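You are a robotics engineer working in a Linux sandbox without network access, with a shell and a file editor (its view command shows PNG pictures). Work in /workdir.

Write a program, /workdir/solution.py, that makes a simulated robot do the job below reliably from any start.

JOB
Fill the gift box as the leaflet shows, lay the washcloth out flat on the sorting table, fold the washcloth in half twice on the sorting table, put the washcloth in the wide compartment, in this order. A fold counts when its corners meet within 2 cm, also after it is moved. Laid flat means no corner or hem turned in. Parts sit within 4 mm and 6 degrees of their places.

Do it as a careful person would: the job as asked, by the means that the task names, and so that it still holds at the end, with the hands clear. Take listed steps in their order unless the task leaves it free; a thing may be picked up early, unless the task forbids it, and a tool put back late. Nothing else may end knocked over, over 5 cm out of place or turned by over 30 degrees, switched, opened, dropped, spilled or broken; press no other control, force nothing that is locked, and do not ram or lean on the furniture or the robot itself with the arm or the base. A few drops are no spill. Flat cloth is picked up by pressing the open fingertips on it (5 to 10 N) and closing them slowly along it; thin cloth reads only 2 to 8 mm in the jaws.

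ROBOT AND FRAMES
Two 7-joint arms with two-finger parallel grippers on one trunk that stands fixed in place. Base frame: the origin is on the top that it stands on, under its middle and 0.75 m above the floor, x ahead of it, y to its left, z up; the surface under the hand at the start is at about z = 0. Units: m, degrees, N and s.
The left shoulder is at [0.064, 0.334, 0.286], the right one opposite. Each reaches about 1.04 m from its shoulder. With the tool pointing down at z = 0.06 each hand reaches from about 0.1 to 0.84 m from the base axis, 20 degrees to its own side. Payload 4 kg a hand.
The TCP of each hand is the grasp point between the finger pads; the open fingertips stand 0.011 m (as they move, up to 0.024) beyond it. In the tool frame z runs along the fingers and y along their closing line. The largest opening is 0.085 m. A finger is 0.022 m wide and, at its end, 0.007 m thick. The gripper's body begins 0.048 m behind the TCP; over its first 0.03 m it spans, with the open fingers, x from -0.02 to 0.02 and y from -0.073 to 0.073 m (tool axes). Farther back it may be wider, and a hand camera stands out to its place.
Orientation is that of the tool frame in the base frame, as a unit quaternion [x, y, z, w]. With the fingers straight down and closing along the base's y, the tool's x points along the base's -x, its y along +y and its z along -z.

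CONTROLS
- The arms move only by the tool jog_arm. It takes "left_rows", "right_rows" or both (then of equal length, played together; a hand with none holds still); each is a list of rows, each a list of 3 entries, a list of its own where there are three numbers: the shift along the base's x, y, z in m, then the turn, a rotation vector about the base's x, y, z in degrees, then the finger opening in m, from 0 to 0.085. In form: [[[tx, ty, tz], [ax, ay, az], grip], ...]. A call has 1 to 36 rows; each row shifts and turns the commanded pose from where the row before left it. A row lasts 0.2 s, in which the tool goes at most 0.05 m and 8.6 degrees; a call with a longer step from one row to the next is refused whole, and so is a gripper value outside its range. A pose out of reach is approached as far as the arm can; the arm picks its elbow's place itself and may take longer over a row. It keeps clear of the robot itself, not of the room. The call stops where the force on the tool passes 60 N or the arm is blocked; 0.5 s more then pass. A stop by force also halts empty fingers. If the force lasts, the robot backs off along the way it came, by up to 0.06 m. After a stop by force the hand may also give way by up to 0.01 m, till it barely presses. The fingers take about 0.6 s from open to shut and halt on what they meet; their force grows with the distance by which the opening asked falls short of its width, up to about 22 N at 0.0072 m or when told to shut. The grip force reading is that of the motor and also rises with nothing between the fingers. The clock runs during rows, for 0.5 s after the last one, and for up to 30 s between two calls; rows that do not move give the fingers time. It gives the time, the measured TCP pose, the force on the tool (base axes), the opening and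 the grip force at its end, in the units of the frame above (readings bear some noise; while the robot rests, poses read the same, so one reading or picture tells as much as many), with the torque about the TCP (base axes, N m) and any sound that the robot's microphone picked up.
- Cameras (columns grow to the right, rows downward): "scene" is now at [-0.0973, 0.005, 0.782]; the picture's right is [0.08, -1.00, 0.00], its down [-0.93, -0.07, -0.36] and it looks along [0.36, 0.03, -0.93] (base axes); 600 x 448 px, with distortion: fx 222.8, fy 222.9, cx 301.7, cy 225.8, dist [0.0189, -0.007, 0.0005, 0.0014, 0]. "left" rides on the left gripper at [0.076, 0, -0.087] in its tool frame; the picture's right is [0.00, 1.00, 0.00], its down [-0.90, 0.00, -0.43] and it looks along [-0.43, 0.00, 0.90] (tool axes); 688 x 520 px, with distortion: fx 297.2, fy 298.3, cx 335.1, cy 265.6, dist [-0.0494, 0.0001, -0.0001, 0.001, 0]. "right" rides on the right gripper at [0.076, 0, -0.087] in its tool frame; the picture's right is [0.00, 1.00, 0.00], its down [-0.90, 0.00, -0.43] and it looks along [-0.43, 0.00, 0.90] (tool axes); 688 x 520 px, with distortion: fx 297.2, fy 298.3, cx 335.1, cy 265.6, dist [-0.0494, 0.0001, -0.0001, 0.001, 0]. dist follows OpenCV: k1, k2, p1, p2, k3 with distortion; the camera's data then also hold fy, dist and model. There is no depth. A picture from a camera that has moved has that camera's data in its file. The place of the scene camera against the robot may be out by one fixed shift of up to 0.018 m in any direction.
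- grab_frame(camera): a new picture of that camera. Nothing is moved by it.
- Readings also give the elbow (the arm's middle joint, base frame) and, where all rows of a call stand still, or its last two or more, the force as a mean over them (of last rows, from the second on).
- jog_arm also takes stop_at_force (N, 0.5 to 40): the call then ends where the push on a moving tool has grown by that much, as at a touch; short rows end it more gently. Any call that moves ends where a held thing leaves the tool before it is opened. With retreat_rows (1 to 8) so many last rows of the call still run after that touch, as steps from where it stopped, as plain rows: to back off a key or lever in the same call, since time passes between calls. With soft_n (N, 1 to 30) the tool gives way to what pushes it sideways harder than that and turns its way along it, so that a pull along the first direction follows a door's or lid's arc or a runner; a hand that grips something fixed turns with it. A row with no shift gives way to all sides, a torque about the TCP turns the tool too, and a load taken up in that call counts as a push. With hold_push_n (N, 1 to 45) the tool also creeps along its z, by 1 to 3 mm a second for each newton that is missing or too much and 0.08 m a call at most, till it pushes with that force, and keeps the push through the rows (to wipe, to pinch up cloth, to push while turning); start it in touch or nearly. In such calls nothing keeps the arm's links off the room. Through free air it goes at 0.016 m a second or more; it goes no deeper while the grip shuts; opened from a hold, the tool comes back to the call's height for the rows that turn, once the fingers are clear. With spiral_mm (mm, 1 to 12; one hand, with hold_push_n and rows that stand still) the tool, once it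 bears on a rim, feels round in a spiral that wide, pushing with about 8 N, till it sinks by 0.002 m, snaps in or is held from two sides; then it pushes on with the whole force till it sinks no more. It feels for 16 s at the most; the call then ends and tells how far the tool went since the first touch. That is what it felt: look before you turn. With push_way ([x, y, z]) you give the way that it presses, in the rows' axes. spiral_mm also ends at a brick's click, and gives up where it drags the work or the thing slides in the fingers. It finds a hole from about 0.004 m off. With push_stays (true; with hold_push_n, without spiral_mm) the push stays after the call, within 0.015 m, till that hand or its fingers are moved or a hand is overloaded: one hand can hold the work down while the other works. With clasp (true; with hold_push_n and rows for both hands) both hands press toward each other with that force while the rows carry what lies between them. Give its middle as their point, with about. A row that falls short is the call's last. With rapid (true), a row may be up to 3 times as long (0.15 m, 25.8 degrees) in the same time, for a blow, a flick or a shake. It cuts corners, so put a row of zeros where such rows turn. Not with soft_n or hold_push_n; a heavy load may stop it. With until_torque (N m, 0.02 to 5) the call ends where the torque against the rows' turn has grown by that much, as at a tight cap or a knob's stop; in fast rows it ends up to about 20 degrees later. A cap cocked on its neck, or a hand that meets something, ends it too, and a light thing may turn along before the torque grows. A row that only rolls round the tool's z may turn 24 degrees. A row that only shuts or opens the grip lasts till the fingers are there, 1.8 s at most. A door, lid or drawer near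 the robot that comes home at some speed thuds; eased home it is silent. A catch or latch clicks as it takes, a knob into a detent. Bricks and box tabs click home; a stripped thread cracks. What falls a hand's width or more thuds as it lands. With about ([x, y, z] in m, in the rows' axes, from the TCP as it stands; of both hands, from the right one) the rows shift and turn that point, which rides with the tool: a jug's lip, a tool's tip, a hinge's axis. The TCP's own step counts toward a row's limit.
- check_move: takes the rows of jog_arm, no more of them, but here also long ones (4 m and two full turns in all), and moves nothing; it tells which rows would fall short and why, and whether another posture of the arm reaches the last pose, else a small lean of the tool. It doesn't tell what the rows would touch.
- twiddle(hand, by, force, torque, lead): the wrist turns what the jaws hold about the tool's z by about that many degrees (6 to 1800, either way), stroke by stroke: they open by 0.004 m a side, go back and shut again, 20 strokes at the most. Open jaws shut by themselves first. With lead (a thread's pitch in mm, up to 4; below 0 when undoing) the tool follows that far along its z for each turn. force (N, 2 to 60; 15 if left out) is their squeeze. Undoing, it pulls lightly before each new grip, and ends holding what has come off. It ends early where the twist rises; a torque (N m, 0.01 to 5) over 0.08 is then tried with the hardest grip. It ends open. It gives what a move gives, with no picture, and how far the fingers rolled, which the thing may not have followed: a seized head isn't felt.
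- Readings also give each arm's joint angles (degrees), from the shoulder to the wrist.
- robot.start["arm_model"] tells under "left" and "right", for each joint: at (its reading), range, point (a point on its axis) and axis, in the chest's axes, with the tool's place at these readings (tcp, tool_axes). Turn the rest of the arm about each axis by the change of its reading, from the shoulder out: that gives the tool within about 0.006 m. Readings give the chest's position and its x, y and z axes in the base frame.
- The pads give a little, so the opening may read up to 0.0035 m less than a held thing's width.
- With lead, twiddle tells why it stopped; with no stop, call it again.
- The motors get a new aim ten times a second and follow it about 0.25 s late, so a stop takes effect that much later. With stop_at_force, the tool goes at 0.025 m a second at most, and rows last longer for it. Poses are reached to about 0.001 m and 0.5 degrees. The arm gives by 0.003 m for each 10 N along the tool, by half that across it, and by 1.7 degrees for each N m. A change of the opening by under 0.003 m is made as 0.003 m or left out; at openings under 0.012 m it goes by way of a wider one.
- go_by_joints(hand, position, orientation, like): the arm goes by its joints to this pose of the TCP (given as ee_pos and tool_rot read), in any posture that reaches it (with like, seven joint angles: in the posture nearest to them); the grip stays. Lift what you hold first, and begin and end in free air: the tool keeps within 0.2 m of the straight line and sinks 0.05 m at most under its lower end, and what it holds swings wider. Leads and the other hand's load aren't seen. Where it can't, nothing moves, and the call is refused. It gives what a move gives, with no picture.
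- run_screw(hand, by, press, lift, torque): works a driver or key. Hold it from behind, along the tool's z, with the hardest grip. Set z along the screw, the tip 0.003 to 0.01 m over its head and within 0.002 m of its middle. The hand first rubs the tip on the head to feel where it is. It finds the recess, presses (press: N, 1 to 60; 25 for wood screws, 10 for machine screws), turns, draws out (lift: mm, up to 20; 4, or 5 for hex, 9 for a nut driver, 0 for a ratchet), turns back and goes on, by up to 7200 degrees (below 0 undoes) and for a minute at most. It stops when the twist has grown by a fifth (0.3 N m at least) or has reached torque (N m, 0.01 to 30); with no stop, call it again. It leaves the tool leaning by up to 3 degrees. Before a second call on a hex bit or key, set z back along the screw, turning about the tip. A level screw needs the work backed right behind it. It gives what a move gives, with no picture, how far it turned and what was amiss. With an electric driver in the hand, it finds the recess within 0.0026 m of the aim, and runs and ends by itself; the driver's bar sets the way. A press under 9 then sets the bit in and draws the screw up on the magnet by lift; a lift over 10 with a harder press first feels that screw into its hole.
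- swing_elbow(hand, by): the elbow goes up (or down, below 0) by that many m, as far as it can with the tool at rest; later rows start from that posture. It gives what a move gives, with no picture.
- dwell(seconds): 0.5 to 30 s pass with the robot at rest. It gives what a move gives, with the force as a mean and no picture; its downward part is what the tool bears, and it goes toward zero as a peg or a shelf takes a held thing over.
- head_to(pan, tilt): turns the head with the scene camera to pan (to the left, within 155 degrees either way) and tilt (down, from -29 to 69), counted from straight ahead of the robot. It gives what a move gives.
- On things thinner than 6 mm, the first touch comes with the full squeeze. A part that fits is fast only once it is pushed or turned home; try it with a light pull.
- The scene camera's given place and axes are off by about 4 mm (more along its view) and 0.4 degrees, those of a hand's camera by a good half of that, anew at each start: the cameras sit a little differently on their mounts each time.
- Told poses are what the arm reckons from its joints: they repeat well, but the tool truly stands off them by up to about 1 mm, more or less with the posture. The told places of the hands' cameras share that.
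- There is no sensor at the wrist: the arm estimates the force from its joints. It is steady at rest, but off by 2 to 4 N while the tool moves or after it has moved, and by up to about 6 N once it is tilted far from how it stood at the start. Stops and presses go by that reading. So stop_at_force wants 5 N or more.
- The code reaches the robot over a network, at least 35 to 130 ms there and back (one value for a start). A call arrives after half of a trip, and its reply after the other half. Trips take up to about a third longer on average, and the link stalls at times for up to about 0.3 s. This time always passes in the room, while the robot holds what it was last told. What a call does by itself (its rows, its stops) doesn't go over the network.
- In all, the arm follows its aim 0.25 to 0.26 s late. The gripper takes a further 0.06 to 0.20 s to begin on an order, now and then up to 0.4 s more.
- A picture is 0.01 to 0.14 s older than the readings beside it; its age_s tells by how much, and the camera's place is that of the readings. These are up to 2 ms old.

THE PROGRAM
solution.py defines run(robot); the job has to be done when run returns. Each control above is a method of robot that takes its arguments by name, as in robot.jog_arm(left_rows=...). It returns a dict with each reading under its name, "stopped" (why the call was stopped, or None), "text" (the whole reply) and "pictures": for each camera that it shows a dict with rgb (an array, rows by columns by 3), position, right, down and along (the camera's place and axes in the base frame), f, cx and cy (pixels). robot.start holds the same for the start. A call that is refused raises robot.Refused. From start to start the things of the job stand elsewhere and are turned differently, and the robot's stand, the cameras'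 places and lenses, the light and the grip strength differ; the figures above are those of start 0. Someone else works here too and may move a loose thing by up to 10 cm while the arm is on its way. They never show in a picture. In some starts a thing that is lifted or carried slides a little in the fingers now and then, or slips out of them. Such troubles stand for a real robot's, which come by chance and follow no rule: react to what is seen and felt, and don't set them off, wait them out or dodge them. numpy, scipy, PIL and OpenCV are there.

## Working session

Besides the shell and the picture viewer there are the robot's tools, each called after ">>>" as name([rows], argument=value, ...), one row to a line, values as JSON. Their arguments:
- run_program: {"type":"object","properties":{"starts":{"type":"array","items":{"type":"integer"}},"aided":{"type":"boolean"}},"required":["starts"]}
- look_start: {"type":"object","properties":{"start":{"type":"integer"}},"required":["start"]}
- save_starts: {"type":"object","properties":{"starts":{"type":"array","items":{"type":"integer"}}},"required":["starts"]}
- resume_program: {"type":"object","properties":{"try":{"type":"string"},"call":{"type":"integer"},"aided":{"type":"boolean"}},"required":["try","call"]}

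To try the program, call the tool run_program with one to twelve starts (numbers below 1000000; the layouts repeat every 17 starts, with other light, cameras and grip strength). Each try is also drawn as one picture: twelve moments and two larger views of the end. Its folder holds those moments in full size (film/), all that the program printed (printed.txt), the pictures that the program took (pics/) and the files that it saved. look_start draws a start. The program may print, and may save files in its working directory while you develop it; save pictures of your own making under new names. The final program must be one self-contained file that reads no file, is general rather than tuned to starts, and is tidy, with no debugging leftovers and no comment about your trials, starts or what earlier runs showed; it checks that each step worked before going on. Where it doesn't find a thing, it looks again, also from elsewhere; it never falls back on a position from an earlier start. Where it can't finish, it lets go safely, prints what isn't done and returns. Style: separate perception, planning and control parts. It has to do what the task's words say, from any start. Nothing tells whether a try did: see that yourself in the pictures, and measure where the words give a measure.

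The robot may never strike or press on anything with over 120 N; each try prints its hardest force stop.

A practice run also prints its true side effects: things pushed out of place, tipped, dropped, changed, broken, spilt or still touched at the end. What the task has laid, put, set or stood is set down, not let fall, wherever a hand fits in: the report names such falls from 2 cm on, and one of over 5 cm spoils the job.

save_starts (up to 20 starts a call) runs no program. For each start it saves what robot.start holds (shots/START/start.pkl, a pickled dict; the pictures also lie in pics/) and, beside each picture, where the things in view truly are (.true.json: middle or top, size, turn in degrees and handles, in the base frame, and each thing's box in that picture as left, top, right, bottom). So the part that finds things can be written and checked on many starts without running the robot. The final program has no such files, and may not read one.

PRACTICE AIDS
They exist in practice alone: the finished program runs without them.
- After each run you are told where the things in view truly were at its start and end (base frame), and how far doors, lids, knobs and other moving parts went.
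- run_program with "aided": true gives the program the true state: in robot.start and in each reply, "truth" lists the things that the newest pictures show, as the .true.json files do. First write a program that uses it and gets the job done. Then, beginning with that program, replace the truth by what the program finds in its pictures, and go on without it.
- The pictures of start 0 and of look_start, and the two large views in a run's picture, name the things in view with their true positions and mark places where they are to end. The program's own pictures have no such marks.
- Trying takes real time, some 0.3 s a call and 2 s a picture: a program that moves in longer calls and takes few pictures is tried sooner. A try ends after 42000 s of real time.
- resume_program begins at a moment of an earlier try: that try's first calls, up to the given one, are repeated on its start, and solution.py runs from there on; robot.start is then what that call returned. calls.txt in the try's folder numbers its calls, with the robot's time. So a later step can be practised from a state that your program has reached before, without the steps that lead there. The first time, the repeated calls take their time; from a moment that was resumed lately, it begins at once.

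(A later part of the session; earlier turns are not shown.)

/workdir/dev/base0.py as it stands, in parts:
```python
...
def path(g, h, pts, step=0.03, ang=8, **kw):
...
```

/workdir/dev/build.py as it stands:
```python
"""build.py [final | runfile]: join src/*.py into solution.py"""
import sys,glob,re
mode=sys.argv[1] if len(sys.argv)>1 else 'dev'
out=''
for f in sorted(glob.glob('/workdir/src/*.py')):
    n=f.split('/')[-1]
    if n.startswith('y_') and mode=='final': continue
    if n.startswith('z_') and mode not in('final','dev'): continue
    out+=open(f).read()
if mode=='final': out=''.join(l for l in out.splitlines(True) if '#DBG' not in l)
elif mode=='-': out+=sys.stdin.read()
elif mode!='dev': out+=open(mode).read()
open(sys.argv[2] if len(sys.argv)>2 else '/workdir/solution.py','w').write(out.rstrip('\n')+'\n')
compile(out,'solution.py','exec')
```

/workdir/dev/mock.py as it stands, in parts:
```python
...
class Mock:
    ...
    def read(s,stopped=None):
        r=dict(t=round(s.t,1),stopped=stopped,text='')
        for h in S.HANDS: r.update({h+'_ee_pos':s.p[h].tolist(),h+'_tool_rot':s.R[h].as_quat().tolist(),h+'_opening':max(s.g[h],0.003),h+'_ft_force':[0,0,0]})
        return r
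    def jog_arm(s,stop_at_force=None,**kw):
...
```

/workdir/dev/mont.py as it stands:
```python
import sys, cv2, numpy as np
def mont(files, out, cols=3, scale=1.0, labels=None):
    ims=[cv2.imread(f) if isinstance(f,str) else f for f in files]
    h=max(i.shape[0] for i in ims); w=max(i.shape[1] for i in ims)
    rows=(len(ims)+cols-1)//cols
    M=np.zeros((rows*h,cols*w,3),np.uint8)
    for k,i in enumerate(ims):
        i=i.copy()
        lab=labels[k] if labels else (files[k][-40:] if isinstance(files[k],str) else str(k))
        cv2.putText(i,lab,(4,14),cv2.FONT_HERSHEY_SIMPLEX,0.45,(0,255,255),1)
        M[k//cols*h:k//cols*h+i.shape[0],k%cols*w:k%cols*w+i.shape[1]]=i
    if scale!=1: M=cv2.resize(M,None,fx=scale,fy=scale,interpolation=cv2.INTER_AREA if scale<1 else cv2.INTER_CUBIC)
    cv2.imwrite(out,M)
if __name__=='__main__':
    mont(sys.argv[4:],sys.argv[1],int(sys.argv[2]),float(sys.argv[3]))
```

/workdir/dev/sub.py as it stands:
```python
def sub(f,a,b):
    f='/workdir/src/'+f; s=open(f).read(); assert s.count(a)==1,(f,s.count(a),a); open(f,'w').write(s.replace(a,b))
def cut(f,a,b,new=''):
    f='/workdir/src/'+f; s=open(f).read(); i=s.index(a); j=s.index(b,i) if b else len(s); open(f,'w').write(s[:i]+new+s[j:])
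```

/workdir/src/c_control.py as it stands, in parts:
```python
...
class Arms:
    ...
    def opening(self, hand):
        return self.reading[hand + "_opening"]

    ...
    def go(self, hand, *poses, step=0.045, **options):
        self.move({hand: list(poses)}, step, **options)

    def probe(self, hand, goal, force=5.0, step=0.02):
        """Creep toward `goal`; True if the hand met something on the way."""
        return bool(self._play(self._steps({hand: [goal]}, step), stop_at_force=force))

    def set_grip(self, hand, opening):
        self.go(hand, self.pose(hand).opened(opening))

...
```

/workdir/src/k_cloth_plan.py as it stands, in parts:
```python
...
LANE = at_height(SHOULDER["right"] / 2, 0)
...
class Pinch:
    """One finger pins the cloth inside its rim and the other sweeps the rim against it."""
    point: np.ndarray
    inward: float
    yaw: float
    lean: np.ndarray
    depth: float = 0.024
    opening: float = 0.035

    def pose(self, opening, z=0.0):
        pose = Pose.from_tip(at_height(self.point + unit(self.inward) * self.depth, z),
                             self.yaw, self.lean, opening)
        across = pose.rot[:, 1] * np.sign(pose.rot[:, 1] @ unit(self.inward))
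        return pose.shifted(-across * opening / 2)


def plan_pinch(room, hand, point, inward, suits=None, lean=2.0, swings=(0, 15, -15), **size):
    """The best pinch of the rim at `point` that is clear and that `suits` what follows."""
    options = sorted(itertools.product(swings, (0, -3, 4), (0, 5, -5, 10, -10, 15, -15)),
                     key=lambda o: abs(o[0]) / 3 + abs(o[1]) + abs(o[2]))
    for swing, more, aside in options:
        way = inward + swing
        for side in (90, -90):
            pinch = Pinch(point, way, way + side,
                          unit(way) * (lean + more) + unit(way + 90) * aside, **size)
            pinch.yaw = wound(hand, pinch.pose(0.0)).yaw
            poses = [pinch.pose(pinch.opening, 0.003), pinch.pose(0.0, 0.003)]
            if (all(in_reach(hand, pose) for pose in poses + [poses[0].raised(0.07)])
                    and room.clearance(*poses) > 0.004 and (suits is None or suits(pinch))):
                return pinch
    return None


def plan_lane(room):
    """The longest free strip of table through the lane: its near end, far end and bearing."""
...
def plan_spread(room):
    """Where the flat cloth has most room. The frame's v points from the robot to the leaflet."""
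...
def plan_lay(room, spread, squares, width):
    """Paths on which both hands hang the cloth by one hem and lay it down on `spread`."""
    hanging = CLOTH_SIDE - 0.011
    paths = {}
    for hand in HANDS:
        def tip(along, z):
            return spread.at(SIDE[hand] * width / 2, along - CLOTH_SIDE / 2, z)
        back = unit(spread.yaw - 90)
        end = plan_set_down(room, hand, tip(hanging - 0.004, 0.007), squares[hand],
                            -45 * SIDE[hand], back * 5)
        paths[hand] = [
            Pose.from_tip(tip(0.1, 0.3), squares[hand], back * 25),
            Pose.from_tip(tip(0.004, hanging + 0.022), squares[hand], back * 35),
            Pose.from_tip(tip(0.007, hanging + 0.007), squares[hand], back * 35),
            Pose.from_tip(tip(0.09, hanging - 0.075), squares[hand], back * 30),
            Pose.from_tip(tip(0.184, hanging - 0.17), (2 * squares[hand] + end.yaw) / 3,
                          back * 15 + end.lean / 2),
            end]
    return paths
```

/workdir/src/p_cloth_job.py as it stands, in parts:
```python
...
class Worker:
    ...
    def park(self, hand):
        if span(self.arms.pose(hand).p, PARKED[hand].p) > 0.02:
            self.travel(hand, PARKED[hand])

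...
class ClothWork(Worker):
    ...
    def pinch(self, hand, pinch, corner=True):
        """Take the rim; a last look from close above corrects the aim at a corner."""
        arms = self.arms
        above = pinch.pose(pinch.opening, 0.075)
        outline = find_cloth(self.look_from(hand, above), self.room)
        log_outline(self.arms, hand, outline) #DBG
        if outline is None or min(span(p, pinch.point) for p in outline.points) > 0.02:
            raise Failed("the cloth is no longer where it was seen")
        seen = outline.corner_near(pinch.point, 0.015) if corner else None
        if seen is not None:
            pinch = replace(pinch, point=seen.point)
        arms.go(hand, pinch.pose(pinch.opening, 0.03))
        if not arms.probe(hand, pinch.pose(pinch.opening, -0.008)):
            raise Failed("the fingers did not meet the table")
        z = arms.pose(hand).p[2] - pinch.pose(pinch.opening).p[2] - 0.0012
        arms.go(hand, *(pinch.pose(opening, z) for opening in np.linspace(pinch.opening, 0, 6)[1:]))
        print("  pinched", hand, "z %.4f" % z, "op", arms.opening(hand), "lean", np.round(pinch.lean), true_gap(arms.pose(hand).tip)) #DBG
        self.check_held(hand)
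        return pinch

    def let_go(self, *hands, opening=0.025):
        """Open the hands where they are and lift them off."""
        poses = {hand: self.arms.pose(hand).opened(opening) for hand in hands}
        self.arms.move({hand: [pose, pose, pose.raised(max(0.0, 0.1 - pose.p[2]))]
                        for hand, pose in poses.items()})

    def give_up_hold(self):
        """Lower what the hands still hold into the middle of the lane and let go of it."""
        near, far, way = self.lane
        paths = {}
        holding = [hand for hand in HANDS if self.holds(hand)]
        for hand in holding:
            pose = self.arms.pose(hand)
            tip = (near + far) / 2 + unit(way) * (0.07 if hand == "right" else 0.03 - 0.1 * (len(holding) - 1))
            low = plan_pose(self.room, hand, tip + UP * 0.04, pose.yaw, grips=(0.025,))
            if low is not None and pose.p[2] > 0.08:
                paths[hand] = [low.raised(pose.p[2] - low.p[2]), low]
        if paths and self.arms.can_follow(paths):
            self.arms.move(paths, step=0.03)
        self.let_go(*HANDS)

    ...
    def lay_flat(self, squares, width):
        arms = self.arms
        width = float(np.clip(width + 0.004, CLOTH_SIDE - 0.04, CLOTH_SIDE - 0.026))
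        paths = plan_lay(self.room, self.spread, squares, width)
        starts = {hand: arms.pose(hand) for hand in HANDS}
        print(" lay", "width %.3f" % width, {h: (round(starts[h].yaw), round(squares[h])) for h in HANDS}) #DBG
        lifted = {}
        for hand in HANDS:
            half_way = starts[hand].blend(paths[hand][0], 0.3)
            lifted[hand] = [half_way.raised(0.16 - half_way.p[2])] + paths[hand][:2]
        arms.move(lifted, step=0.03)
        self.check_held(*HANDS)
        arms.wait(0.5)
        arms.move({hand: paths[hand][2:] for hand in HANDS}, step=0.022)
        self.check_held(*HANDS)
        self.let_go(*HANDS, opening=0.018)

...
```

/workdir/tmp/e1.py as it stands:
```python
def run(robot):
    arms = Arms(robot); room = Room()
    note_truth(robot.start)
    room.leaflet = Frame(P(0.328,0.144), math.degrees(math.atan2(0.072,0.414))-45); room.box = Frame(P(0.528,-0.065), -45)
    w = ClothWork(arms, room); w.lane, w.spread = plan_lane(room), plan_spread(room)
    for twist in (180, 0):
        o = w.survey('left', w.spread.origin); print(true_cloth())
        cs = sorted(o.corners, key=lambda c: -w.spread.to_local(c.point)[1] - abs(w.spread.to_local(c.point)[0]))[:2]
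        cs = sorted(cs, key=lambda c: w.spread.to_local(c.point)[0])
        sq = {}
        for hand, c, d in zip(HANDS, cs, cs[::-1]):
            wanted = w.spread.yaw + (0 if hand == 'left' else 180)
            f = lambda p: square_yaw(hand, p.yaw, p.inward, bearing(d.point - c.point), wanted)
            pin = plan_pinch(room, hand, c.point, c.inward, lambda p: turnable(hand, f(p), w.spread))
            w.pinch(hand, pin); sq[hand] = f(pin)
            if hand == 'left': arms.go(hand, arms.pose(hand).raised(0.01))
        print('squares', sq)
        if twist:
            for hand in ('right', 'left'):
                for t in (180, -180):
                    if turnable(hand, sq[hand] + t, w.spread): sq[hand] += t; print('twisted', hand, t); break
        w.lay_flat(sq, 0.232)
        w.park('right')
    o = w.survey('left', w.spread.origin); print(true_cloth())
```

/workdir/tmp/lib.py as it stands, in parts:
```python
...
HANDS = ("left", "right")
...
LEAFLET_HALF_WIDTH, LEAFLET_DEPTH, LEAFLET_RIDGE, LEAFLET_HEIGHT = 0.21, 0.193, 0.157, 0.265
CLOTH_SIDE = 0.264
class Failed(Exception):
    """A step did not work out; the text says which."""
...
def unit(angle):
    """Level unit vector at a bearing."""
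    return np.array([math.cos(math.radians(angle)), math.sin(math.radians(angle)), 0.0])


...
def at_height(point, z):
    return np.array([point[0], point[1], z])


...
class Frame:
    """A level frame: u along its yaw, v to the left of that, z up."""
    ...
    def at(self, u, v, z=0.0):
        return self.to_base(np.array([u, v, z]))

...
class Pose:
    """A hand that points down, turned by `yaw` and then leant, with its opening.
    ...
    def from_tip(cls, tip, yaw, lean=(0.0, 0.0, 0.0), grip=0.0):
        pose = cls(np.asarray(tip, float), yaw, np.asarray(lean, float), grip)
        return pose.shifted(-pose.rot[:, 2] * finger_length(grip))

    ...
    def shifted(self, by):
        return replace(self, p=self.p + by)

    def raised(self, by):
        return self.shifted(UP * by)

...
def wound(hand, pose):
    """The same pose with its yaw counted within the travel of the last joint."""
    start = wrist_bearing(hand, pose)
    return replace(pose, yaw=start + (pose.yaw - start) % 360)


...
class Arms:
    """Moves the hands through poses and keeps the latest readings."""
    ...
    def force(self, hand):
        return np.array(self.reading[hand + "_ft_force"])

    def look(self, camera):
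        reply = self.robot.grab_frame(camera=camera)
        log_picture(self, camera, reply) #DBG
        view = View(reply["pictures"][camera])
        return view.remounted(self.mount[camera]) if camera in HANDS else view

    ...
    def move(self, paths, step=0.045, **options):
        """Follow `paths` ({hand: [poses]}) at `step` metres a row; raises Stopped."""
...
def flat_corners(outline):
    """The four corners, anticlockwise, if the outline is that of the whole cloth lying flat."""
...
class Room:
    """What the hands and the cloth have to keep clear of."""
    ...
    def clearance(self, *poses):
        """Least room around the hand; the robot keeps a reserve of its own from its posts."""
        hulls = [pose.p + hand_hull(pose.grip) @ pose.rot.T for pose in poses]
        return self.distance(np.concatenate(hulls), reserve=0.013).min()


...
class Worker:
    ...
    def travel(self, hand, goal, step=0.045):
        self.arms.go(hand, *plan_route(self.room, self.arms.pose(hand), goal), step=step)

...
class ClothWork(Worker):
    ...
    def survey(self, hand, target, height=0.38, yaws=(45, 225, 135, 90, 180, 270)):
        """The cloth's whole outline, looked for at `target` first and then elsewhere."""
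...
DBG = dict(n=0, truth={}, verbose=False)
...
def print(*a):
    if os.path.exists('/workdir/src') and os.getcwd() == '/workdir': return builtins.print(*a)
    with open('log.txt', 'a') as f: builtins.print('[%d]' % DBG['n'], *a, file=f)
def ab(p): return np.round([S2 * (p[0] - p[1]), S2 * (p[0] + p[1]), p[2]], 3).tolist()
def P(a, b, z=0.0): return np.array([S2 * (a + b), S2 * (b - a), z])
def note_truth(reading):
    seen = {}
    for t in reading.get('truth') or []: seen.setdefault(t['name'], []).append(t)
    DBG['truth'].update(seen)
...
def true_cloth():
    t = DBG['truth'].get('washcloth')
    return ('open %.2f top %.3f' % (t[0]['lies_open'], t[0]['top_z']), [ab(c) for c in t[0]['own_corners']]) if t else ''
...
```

>>> resume_program(try="026_start0", call=64, aided=true)

```text
start 0: the program ran to its end; ended at 198 s after 34 calls; force stops 0; side effects: face cloth is still touched; picture: runs/030_start0/film.png
truly, at the start (base frame, m): long strip middle [0.566, -0.481, 0.028], turned -45.0 degrees; short strip middle [0.495, -0.552, 0.028], turned -45.0 degrees; short strip middle [0.53, -0.516, 0.028], turned -45.0 degrees; pink jar middle [0.453, -0.598, 0.04], turned -7.0 degrees; yellow jar middle [0.417, -0.744, 0.037], turned 25.0 degrees; green jar middle [0.4, -0.544, 0.04], turned -32.0 degrees; purple jar middle [0.346, -0.598, 0.04], turned -107.0 degrees; orange jar middle [0.539, -0.68, 0.037], turned 95.0 degrees; blue jar middle [0.4, -0.651, 0.04], turned -82.0 degrees; washcloth middle [0.089, -0.157, 0.021], its own corners [[0.121, -0.195, 0.003], [0.082, -0.085, 0.005], [0.023, -0.172, 0.03], [0.092, -0.267, 0.003]], 28% lying open; sorting table top [0.362, -0.189, 0.0], turned -45.0 degrees; wide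 compartment top [0.365, -0.381, 0.01], turned -45.0 degrees; gift leaflet middle [0.389, -0.051, 0.133], turned -35.0 degrees; gift board middle [0.407, -0.499, 0.01], turned -45.0 degrees; gift box middle [0.327, -0.419, 0.031], turned -45.0 degrees; teal t-shirt middle [0.606, -0.788, 0.037], its own corners (two of the hem, then the upper outer ends) [[0.662, -0.845, 0.002], [0.602, -0.801, 0.001], [0.638, -0.688, 0.001], [0.586, -0.885, 0.001]], the middle of its top edge [0.556, -0.72, 0.005], 19% lying open
truly, at the end (base frame, m): long strip middle [0.566, -0.481, 0.028], turned -45.0 degrees; short strip middle [0.495, -0.552, 0.028], turned -45.0 degrees; short strip middle [0.53, -0.516, 0.028], turned -45.0 degrees; pink jar middle [0.453, -0.598, 0.04], turned -7.0 degrees; yellow jar middle [0.417, -0.744, 0.037], turned 25.0 degrees; green jar middle [0.4, -0.544, 0.04], turned -32.0 degrees; purple jar middle [0.346, -0.598, 0.04], turned -107.0 degrees; orange jar middle [0.539, -0.68, 0.037], turned 95.0 degrees; blue jar middle [0.4, -0.651, 0.04], turned -82.0 degrees; washcloth middle [0.15, -0.177, 0.003], its own corners [[0.334, -0.161, 0.012], [0.132, 0.006, 0.012], [-0.034, -0.192, 0.003], [0.163, -0.36, 0.01]], 100% lying open; sorting table top [0.362, -0.189, 0.0], turned -45.0 degrees; wide compartment top [0.365, -0.381, 0.01], turned -45.0 degrees; gift board middle [0.407, -0.499, 0.01], turned -45.0 degrees; gift box middle [0.327, -0.419, 0.031], turned -45.0 degrees; gift leaflet middle [0.389, -0.051, 0.133], turned -35.0 degrees; teal t-shirt middle [0.606, -0.788, 0.037], its own corners (two of the hem, then the upper outer ends) [[0.662, -0.845, 0.002], [0.602, -0.801, 0.001], [0.638, -0.688, 0.001], [0.586, -0.885, 0.001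]], the middle of its top edge [0.556, -0.72, 0.005], 19% lying open
```

```bash
cd /workdir; cat runs/030_start0/log.txt | cut -c1-250; python3 - <<'E'
import cv2,glob,sys
sys.path.insert(0,'dev'); from mont import mont
ims=[cv2.convertScaleAbs(cv2.imread(f)[200:480,210:460],alpha=1.4) for f in sorted(glob.glob('runs/030_start0/v*.png'))][1:]
mont(ims[0::2]+ims[1::2],'tmp/m.jpg',5,1.25)
E
```

```text
[1] A touch 0.0053 [-1.1 -0.3  2.4]
[1] A closed 0.0043 tipz 0.0038 [-3.8  0.4  6.3] 150.7
[2] A up op 0.0043 gf 2.7 tipz 0.0501 F [-0.5  1.7 -1.2] corner-tip in/side/up [-0.001  0.001 -0.001]
[3] A free op 0.0252 gf 0.2 tipz 0.0783 F [-1.7  0.6  0.1] corner-tip in/side/up [-0.025  0.001 -0.075]
[3] ('open 0.97 top 0.019', [[0.35, 0.128, 0.012], [0.103, 0.107, 0.019], [0.117, -0.147, 0.003], [0.38, -0.129, 0.01]])
[3]    jog left t 160.8 [0.239, -0.121, 0.37] goal [0.333, -0.114, 0.37] yaw 39/153 F [0.1 1.9 1.2] op 0.0404 the left arm fell short
[3]      ['left hand out of reach, approached as far as the arm can: row 23 (row 23: the arm would meet the other arm; short by 0.007 m and 8.0 degrees)']
[3] the left arm fell short
[4] C touch 0.0056 [-2.   0.1  3.7]
[4] C closed 0.0056 tipz 0.0036 [-5.8  2.9 14.7] 173.7
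[5] C up op 0.0056 gf 2.6 tipz 0.0462 F [ 0.3  1.2 -0.7] corner-tip in/side/up [-0.002 -0.001  0.001]
[6] C free op 0.0244 gf 0.1 tipz 0.0777 F [-0.8  0.  -1.1] corner-tip in/side/up [-0.034 -0.    -0.075]
[6] ('open 0.98 top 0.019', [[0.351, 0.127, 0.012], [0.1, 0.106, 0.019], [0.119, -0.15, 0.003], [0.38, -0.129, 0.01]])
[6]    jog left t 181.8 [0.211, -0.12, 0.33] goal [0.353, -0.107, 0.096] yaw -26/95 F [ 1.2 -0.1 -0.9] op 0.0404 stopped in row 15 (left hand): the arm was blocked (arm near the other arm); the commanded pose is now the mea
[6] stopped in row 15 (left hand): the arm was blocked (arm near the other arm); the commanded pose is now the measured one
[7] E touch 0.0056 [0.  1.9 3.9]
[7] E closed 0.0036 tipz 0.0038 [2.5 3.4 9.7] 193.1
[8] E up op 0.0036 gf 21.8 tipz 0.0495 F [-1.9 -0.2 -2.1] corner-tip in/side/up [-0.008  0.006 -0.012]
[9] E free op 0.0248 gf 0.1 tipz 0.0775 F [-0.3  0.5 -0.9] corner-tip in/side/up [-0.035  0.    -0.075]
[9] ('open 1.00 top 0.012', [[0.35, 0.122, 0.012], [0.089, 0.098, 0.012], [0.112, -0.16, 0.003], [0.37, -0.139, 0.01]])
```

View /workdir/tmp/m.jpg

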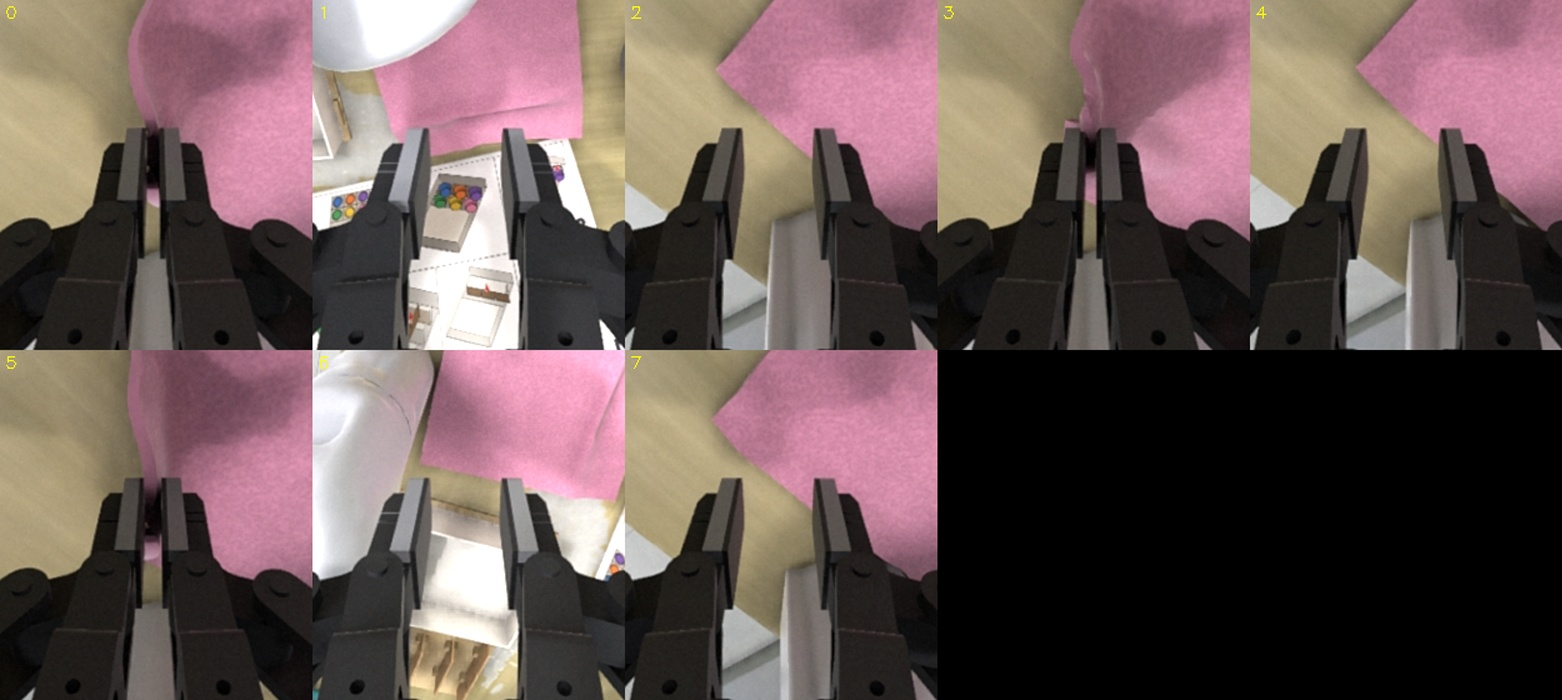

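```bash
cd /workdir && python3 - <<'E'
import sys; sys.path.insert(0,'dev')
from sub import *
sub('c_control.py','''    def set_grip(self''','''    def press(self, hand, poses, force):
        """Play `poses`, one to a row, while the hand bears on what is under it."""
        now = self.pose(hand)
        poses = [pose.shifted(now.p - poses[0].p) for pose in poses]
        rows = [[(b.tip - a.tip).tolist(), [0.0, 0.0, 0.0], float(b.grip)]
                for a, b in zip(poses[:1] * 2 + poses, poses[:1] + poses)]
        self.reading = self.robot.jog_arm(**{hand + "_rows": rows}, hold_push_n=force)
        self.grip[hand] = poses[-1].grip

    def set_grip(self''')
cut('p_cloth_job.py','        arms.go(hand, pinch.pose(pinch.opening, 0.03))','        print("  pinched"','''        arms.go(hand, pinch.pose(pinch.opening, 0.022))
        if not arms.probe(hand, pinch.pose(pinch.opening, -0.008)):
            raise Failed("the fingers did not meet the table")
        z = arms.pose(hand).tip[2] #DBG
        arms.press(hand, [pinch.pose(opening) for opening in np.linspace(pinch.opening, 0, 6)], 8.0)
''')
sub('p_cloth_job.py','"op", arms.opening(hand), "lean"','"op", arms.opening(hand), "gf", arms.reading[hand + "_grip_force"], "lean"')
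sub('k_cloth_plan.py','''    depth: float = 0.024
    opening: float = 0.035''','''    depth: float = 0.028
    opening: float = 0.038''')
sub('k_cloth_plan.py','lean=2.0, swings','lean=0.0, swings')
sub('k_cloth_plan.py','(0, -3, 4), (0, 5','(0, -4, 3), (0, 5')
sub('k_cloth_plan.py','room.clearance(*poses) > 0.004','room.clearance(*poses) > 0.002')
sub('k_cloth_plan.py','hanging = CLOTH_SIDE - 0.011','hanging = CLOTH_SIDE - 0.02')
sub('k_cloth_plan.py','tip(hanging - 0.004, 0.007)','tip(hanging, 0.008)')
sub('k_cloth_plan.py','''tip(0.004, hanging + 0.022)''','''tip(-0.006, hanging + 0.03)''')
sub('k_cloth_plan.py','''tip(0.007, hanging + 0.007)''','''tip(-0.003, hanging + 0.012)''')
sub('k_cloth_plan.py','''tip(0.09, hanging - 0.075)''','''tip(0.085, hanging - 0.07)''')
sub('k_cloth_plan.py','''tip(0.184, hanging - 0.17)''','''tip(0.18, hanging - 0.165)''')
sub('p_cloth_job.py','width = float(np.clip(width + 0.004, CLOTH_SIDE - 0.04, CLOTH_SIDE - 0.026))','width = CLOTH_SIDE - 0.04')
sub('p_cloth_job.py','self.let_go(*HANDS, opening=0.018)','self.let_go(*HANDS)')
s=open('tmp/e1.py').read()
s=s.replace("room.leaflet = Frame(P(0.328,0.144), math.degrees(math.atan2(0.072,0.414))-45)","room.leaflet = Frame(P(0.3815,0.176), math.degrees(math.atan2(-0.022,0.419))-45)")
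s=s.replace("    for twist in (180, 0):","    for h in HANDS: arms.go(h, arms.pose(h).raised(max(0, 0.33 - arms.pose(h).p[2])))\n    w.park('right')\n    for twist in (0, 180):")
s=s.replace("            if hand == 'left': arms.go(hand, arms.pose(hand).raised(0.01))\n","")
open('tmp/e1.py','w').write(s)
E
python3 dev/build.py tmp/e1.py
```

```text
(no output)
```

>>> resume_program(try="012_start1", call=46, aided=true)

```text
start 1: the program crashed; ended at 80 s after 1 calls; force stops 0; side effects: face cloth is still touched; picture: runs/031_start1/film.png
truly, at the start (base frame, m): long strip middle [0.566, -0.481, 0.028], turned -45.0 degrees; short strip middle [0.495, -0.552, 0.028], turned -45.0 degrees; short strip middle [0.53, -0.516, 0.028], turned -45.0 degrees; pink jar middle [0.453, -0.598, 0.04], turned -7.0 degrees; yellow jar middle [0.435, -0.718, 0.04], turned 44.0 degrees; green jar middle [0.4, -0.544, 0.04], turned -32.0 degrees; purple jar middle [0.346, -0.598, 0.04], turned -107.0 degrees; orange jar middle [0.539, -0.651, 0.04], turned -29.0 degrees; blue jar middle [0.4, -0.651, 0.04], turned -82.0 degrees; washcloth middle [0.146, -0.148, 0.02], its own corners [[0.178, -0.186, 0.003], [0.156, -0.073, 0.005], [0.041, -0.063, 0.007], [0.149, -0.263, 0.003]], 34% lying open; sorting table top [0.362, -0.189, 0.0], turned -45.0 degrees; wide compartment top [0.365, -0.381, 0.01], turned -45.0 degrees; gift leaflet middle [0.466, -0.081, 0.133], turned -48.0 degrees; gift board middle [0.407, -0.499, 0.01], turned -45.0 degrees; gift box middle [0.327, -0.419, 0.031], turned -45.0 degrees; teal t-shirt middle [0.606, -0.788, 0.037], its own corners (two of the hem, then the upper outer ends) [[0.662, -0.845, 0.002],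 [0.602, -0.801, 0.001], [0.638, -0.688, 0.001], [0.586, -0.885, 0.001]], the middle of its top edge [0.556, -0.72, 0.005], 19% lying open
truly, at the end (base frame, m): long strip middle [0.566, -0.481, 0.028], turned -45.0 degrees; short strip middle [0.495, -0.552, 0.028], turned -45.0 degrees; short strip middle [0.53, -0.516, 0.028], turned -45.0 degrees; pink jar middle [0.453, -0.598, 0.04], turned -7.0 degrees; yellow jar middle [0.435, -0.718, 0.04], turned 44.0 degrees; green jar middle [0.4, -0.544, 0.04], turned -32.0 degrees; purple jar middle [0.346, -0.598, 0.04], turned -107.0 degrees; orange jar middle [0.539, -0.651, 0.04], turned -29.0 degrees; blue jar middle [0.4, -0.651, 0.04], turned -82.0 degrees; washcloth middle [0.175, -0.168, 0.004], its own corners [[0.356, -0.195, 0.003], [0.141, -0.349, 0.003], [-0.009, -0.141, 0.007], [0.209, 0.014, 0.005]], 97% lying open; sorting table top [0.362, -0.189, 0.0], turned -45.0 degrees; wide compartment top [0.365, -0.381, 0.01], turned -45.0 degrees; gift box middle [0.327, -0.419, 0.031], turned -45.0 degrees; gift leaflet middle [0.466, -0.081, 0.133], turned -48.0 degrees; gift board middle [0.407, -0.499, 0.01], turned -45.0 degrees
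Traceback (most recent call last):
  File "solution.py", line 1028, in run
    for h in HANDS: arms.go(h, arms.pose(h).raised(max(0, 0.33 - arms.pose(h).p[2])))
                    ~~~~~~~^^^^^^^^^^^^^^^^^^^^^^^^^^^^^^^^^^^^^^^^^^^^^^^^^^^^^^^^^^
  File "solution.py", line 247, in go
    self.move({hand: list(poses)}, step, **options)
    ~~~~~~~~~^^^^^^^^^^^^^^^^^^^^^^^^^^^^^^^^^^^^^^
  File "solution.py", line 244, in move
    raise Stopped(trouble)
<run_path>.Stopped: the left arm fell short
```

```bash
cd /workdir; cat runs/031_start1/log.txt | cut -c1-250; python3 dev/mont.py tmp/m.jpg 3 0.7 $(ls runs/031_start1/o*.jpg | awk 'NR%3==1')
```

```text
[0]    jog left t 80.4 [0.225, -0.106, 0.029] goal [0.225, -0.106, 0.33] yaw -53/-53 F [-1.1 -0.2  0.5] op 0.0351 the left arm fell short
[0]      ['left hand out of reach, approached as far as the arm can: row 1 (row 1: the arm would meet the other arm; short by 0.043 m and 0.0 degrees)']ls: cannot access 'runs/031_start1/o*.jpg': No such file or directory
Traceback (most recent call last):
  File "/workdir/dev/mont.py", line 15, in <module>
    mont(sys.argv[4:],sys.argv[1],int(sys.argv[2]),float(sys.argv[3]))
    ~~~~^^^^^^^^^^^^^^^^^^^^^^^^^^^^^^^^^^^^^^^^^^^^^^^^^^^^^^^^^^^^^^
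  File "/workdir/dev/mont.py", line 4, in mont
    h=max(i.shape[0] for i in ims); w=max(i.shape[1] for i in ims)
ValueError: max() iterable argument is empty
```

View /workdir/tmp/m.jpg

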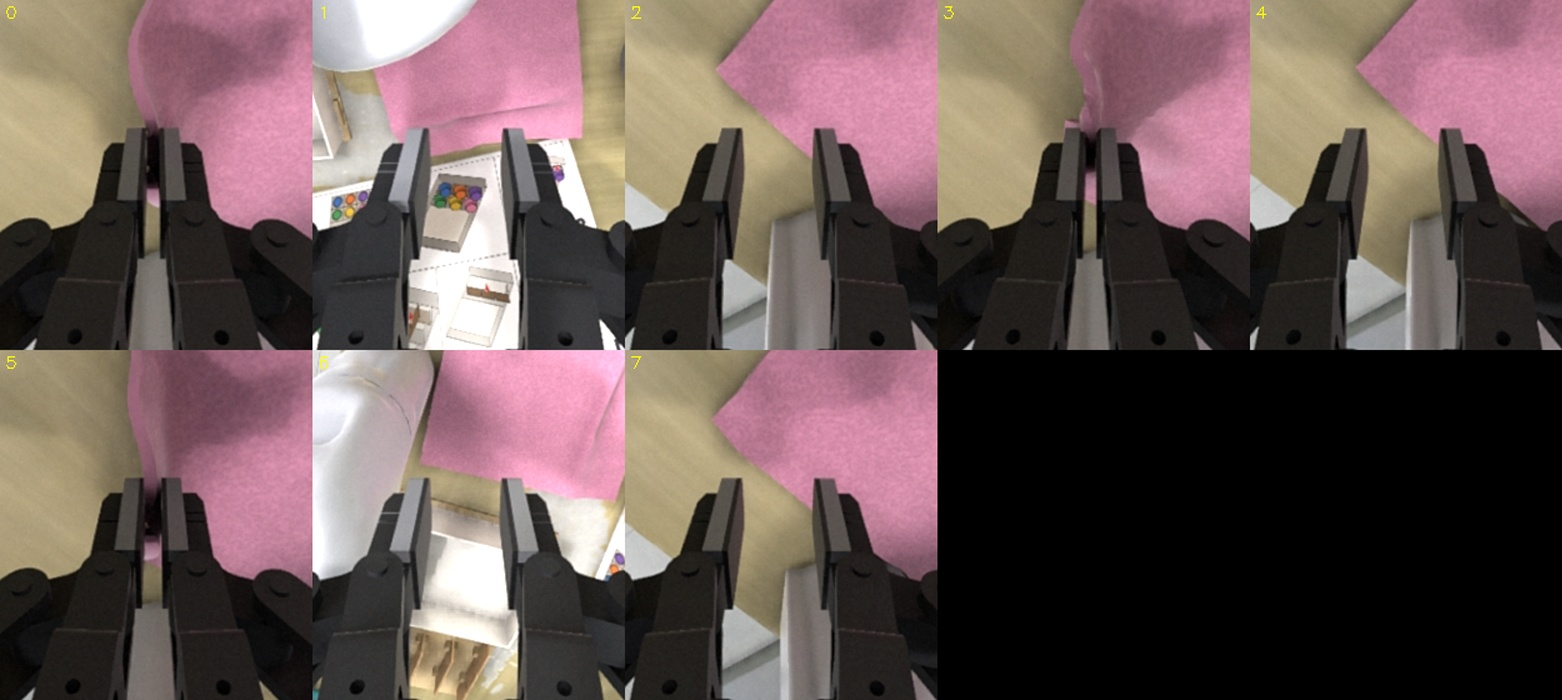

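```bash
cd /workdir && tail -2 runs/030_start0/calls.txt; python3 - <<'E'
s=open('tmp/e1.py').read()
s=s.replace("room.leaflet = Frame(P(0.3815,0.176), math.degrees(math.atan2(-0.022,0.419))-45)","room.leaflet = Frame(P(0.328,0.144), math.degrees(math.atan2(0.072,0.414))-45)")
s=s.replace("    for h in HANDS: arms.go(h, arms.pose(h).raised(max(0, 0.33 - arms.pose(h).p[2])))\n    w.park('right')\n","""    L = room.leaflet; u = -0.11
    z = 0.03; face = z * LEAFLET_RIDGE / LEAFLET_HEIGHT - 0.011
    a = wound('left', Pose.from_tip(L.at(u, face - 0.012, z), L.yaw + 90)); b = a.shifted(unit(L.yaw + 90) * 0.052)
    w.travel('left', a); arms.go('left', b, step=0.012)
    arms.go('left', b.shifted(unit(L.yaw + 90) * -0.02).raised(0.03))
    w.survey('left', LANE + unit(0) * 0.1)
    T = DBG['truth']['gift leaflet'][0]; print(T)
    room.leaflet = Frame(at_height(T['centre'], 0) - unit(T['yaw'] + 90) * 0.0965, T['yaw'])
    w.lane, w.spread = plan_lane(room), plan_spread(room); print(ab(w.spread.origin), w.spread.yaw + 45)
""")
open('tmp/e1.py','w').write(s)
E
python3 dev/build.py tmp/e1.py
```

```text
97 197.8 s jog_arm
98 197.9 s grab_frame
```

>>> resume_program(try="030_start0", call=98, aided=true)

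```text
start 0: the program crashed; ended at 264 s after 35 calls; force stops 0; side effects: face cloth is still touched; picture: runs/032_start0/film.png
truly, at the start (base frame, m): long strip middle [0.566, -0.481, 0.028], turned -45.0 degrees; short strip middle [0.495, -0.552, 0.028], turned -45.0 degrees; short strip middle [0.53, -0.516, 0.028], turned -45.0 degrees; pink jar middle [0.453, -0.598, 0.04], turned -7.0 degrees; yellow jar middle [0.417, -0.744, 0.037], turned 25.0 degrees; green jar middle [0.4, -0.544, 0.04], turned -32.0 degrees; purple jar middle [0.346, -0.598, 0.04], turned -107.0 degrees; orange jar middle [0.539, -0.68, 0.037], turned 95.0 degrees; blue jar middle [0.4, -0.651, 0.04], turned -82.0 degrees; washcloth middle [0.089, -0.157, 0.021], its own corners [[0.121, -0.195, 0.003], [0.082, -0.085, 0.005], [0.023, -0.172, 0.03], [0.092, -0.267, 0.003]], 28% lying open; sorting table top [0.362, -0.189, 0.0], turned -45.0 degrees; wide compartment top [0.365, -0.381, 0.01], turned -45.0 degrees; gift leaflet middle [0.389, -0.051, 0.133], turned -35.0 degrees; gift board middle [0.407, -0.499, 0.01], turned -45.0 degrees; gift box middle [0.327, -0.419, 0.031], turned -45.0 degrees; teal t-shirt middle [0.606, -0.788, 0.037], its own corners (two of the hem, then the upper outer ends) [[0.662, -0.845, 0.002], [0.602, -0.801, 0.001], [0.638, -0.688, 0.001], [0.586, -0.885, 0.001]], the middle of its top edge [0.556, -0.72, 0.005], 19% lying open
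truly, at the end (base frame, m): pink jar middle [0.453, -0.598, 0.04], turned -7.0 degrees; yellow jar middle [0.417, -0.744, 0.037], turned 25.0 degrees; purple jar middle [0.346, -0.598, 0.04], turned -107.0 degrees; orange jar middle [0.539, -0.68, 0.037], turned 95.0 degrees; blue jar middle [0.4, -0.651, 0.04], turned -82.0 degrees; washcloth middle [0.074, -0.273, 0.149], its own corners [[0.162, -0.333, 0.277], [0.011, -0.199, 0.287], [-0.014, -0.317, 0.056], [0.112, -0.379, 0.026]], 15% lying open; gift box middle [0.327, -0.419, 0.031], turned -45.0 degrees; gift board middle [0.407, -0.499, 0.01], turned -45.0 degrees; gift leaflet middle [0.412, -0.027, 0.133], turned -39.0 degrees
Traceback (most recent call last):
  File "solution.py", line 1052, in run
    w.lay_flat(sq, 0.232)
    ~~~~~~~~~~^^^^^^^^^^^
  File "solution.py", line 939, in lay_flat
    arms.move(lifted, step=0.03)
    ~~~~~~~~~^^^^^^^^^^^^^^^^^^^
  File "solution.py", line 244, in move
    raise Stopped(trouble)
<run_path>.Stopped: the left arm fell short
```

```bash
cd /workdir; cat runs/032_start0/log.txt | cut -c1-250; python3 dev/mont.py tmp/m.jpg 3 0.7 $(ls runs/032_start0/o*.jpg | awk 'NR%3==2')
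```

```text
[1] {'name': 'gift leaflet', 'centre': [0.412, -0.027, 0.133], 'size': [0.42, 0.193, 0.265], 'yaw': -39.0, 'tilt': 0, 'foot_top_z': [0.0, 0.265]}
[1] [0.229, 0.003, 0.0] 6.0
[2] ('open 1.00 top 0.012', [[0.35, 0.122, 0.012], [0.089, 0.098, 0.012], [0.112, -0.16, 0.003], [0.37, -0.139, 0.01]])
[3]   pinched left z 0.0053 op 0.0029 gf 21.7 lean [0. 0. 0.] c1:29mm
[4]   pinched right z 0.0048 op 0.0029 gf 21.8 lean [ 0. -0.  0.] c0:24mm
[4] squares {'left': -38.999999999999986, 'right': 321.0}
[4]  lay width 0.224 {'left': (7, -39), 'right': (278, 321)}
[5] ('open 1.00 top 0.015', [[0.339, 0.147, 0.01], [0.088, 0.113, 0.015], [0.11, -0.145, 0.003], [0.373, -0.112, 0.009]])
[6]   pinched left z 0.0054 op 0.0032 gf 22.2 lean [0. 0. 0.] c1:27mm
[7]   pinched right z 0.0048 op 0.0029 gf 21.4 lean [ 0. -0.  0.] c0:24mm
[7] squares {'left': -38.999999999999986, 'right': 321.0}
[7] twisted right -180
[7] twisted left 180
[7]  lay width 0.224 {'left': (3, 141), 'right': (279, 141)}
[7]    jog left t 264.3 [0.143, -0.129, 0.295] goal [0.131, -0.132, 0.294] yaw 142/141 F [11.8 -7.6 -1. ] op 0.0029 the left arm fell short
[7]    jog right t 264.3 [0.348, -0.111, 0.292] goal [0.354, -0.109, 0.294] yaw 141/141 F [-12.8  11.5   1.7] op 0.0024 the left arm fell short
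[7]      []
```

```bash
cd /workdir && cat > tmp/e5.py <<'E'

def run(robot):
    arms = Arms(robot); room = Room()
    note_truth(robot.start)
    room.leaflet = Frame(np.array([0.412, -0.027, 0]) - unit(51) * 0.0965, -39); room.box = Frame(P(0.528,-0.065), -45)
    w = ClothWork(arms, room); w.lane, w.spread = plan_lane(room), plan_spread(room)
    for h in HANDS: arms.grip[h] = 0.0
    print('dist', np.linalg.norm(arms.pose('left').tip - arms.pose('right').tip))
    paths = plan_lay(room, w.spread, dict(left=141, right=141), 0.205)
    try:
        arms.move({h: paths[h][1:2] for h in HANDS}, step=0.01); arms.look('left'); arms.look('right'); arms.look('scene')
        print('dist', np.linalg.norm(arms.pose('left').tip - arms.pose('right').tip), arms.force('left'), arms.force('right'))
        arms.move({h: paths[h][2:] for h in HANDS}, step=0.022)
    except Failed as e: print(e)
    w.let_go(*HANDS); w.park('right')
    o = w.survey('left', w.spread.origin); print(true_cloth(), flat_corners(o) is not None)
E
python3 dev/build.py tmp/e5.py
```

```text
(no output)
```

>>> resume_program(try="032_start0", call=133, aided=true)

```text
start 0: the program crashed; ended at 272 s after 6 calls; force stops 0; side effects: face cloth is still touched; picture: runs/033_start0/film.png
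truly, at the start (base frame, m): long strip middle [0.566, -0.481, 0.028], turned -45.0 degrees; short strip middle [0.495, -0.552, 0.028], turned -45.0 degrees; short strip middle [0.53, -0.516, 0.028], turned -45.0 degrees; pink jar middle [0.453, -0.598, 0.04], turned -7.0 degrees; yellow jar middle [0.417, -0.744, 0.037], turned 25.0 degrees; green jar middle [0.4, -0.544, 0.04], turned -32.0 degrees; purple jar middle [0.346, -0.598, 0.04], turned -107.0 degrees; orange jar middle [0.539, -0.68, 0.037], turned 95.0 degrees; blue jar middle [0.4, -0.651, 0.04], turned -82.0 degrees; washcloth middle [0.089, -0.157, 0.021], its own corners [[0.121, -0.195, 0.003], [0.082, -0.085, 0.005], [0.023, -0.172, 0.03], [0.092, -0.267, 0.003]], 28% lying open; sorting table top [0.362, -0.189, 0.0], turned -45.0 degrees; wide compartment top [0.365, -0.381, 0.01], turned -45.0 degrees; gift leaflet middle [0.389, -0.051, 0.133], turned -35.0 degrees; gift board middle [0.407, -0.499, 0.01], turned -45.0 degrees; gift box middle [0.327, -0.419, 0.031], turned -45.0 degrees; teal t-shirt middle [0.606, -0.788, 0.037], its own corners (two of the hem, then the upper outer ends) [[0.662, -0.845, 0.002], [0.602, -0.801, 0.001], [0.638, -0.688, 0.001], [0.586, -0.885, 0.001]], the middle of its top edge [0.556, -0.72, 0.005], 19% lying open
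truly, at the end (base frame, m): long strip middle [0.566, -0.481, 0.028], turned -45.0 degrees; yellow jar middle [0.417, -0.744, 0.037], turned 25.0 degrees; washcloth middle [0.16, -0.149, 0.005], its own corners [[0.307, -0.132, 0.013], [0.148, 0.001, 0.019], [0.076, -0.218, 0.015], [0.181, -0.331, 0.01]], 76% lying open; sorting table top [0.362, -0.189, 0.0], turned -45.0 degrees; wide compartment top [0.365, -0.381, 0.01], turned -45.0 degrees; gift leaflet middle [0.412, -0.027, 0.133], turned -39.0 degrees; gift box middle [0.327, -0.419, 0.031], turned -45.0 degrees; gift board middle [0.407, -0.499, 0.01], turned -45.0 degrees
Traceback (most recent call last):
  File "solution.py", line 1036, in run
    w.let_go(*HANDS); w.park('right')
    ~~~~~~~~^^^^^^^^
  File "solution.py", line 836, in let_go
    self.arms.move({hand: [pose, pose, pose.raised(max(0.0, 0.1 - pose.p[2]))]
    ~~~~~~~~~~~~~~^^^^^^^^^^^^^^^^^^^^^^^^^^^^^^^^^^^^^^^^^^^^^^^^^^^^^^^^^^^^
  File "solution.py", line 244, in move
    raise Stopped(trouble)
<run_path>.Stopped: the left arm fell short
```

```bash
cd /workdir; cat runs/033_start0/log.txt | cut -c1-250; python3 dev/mont.py tmp/m.jpg 3 0.7 runs/032_start0/o005.jpg runs/033_start0/v001.png runs/033_start0/v002.png runs/033_start0/v003.png runs/033_start0/o*.jpg
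```

```text
[0] dist 0.20413438377537244
[3] dist 0.20424012638679068 [10.3 -9.7 -0.7] [-13.4  10.6   0.2]
[3]    jog left t 272.2 [0.103, 0.102, 0.03] goal [0.122, 0.103, 0.1] yaw 186/186 F [2.5 0.2 4.3] op 0.0252 the left arm fell short
[3]    jog right t 272.2 [0.304, 0.124, 0.034] goal [0.312, 0.126, 0.1] yaw 98/97 F [ 1.4 -0.5  1.2] op 0.0256 the left arm fell short
[3]      ["right hand out of reach, approached as far as the arm can: row 1 (row 1: the arm can't take that pose from this posture; short by 0.0 m and 3.0 degrees)"][ WARN:0@0.028] global loadsave.cpp:275 findDecoder imread_('runs/033_start0/o*.jpg'): can't open/read file: check file path/integrity
Traceback (most recent call last):
  File "/workdir/dev/mont.py", line 15, in <module>
    mont(sys.argv[4:],sys.argv[1],int(sys.argv[2]),float(sys.argv[3]))
    ~~~~^^^^^^^^^^^^^^^^^^^^^^^^^^^^^^^^^^^^^^^^^^^^^^^^^^^^^^^^^^^^^^
  File "/workdir/dev/mont.py", line 4, in mont
    h=max(i.shape[0] for i in ims); w=max(i.shape[1] for i in ims)
  File "/workdir/dev/mont.py", line 4, in <genexpr>
    h=max(i.shape[0] for i in ims); w=max(i.shape[1] for i in ims)
          ^^^^^^^
AttributeError: 'NoneType' object has no attribute 'shape'
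```

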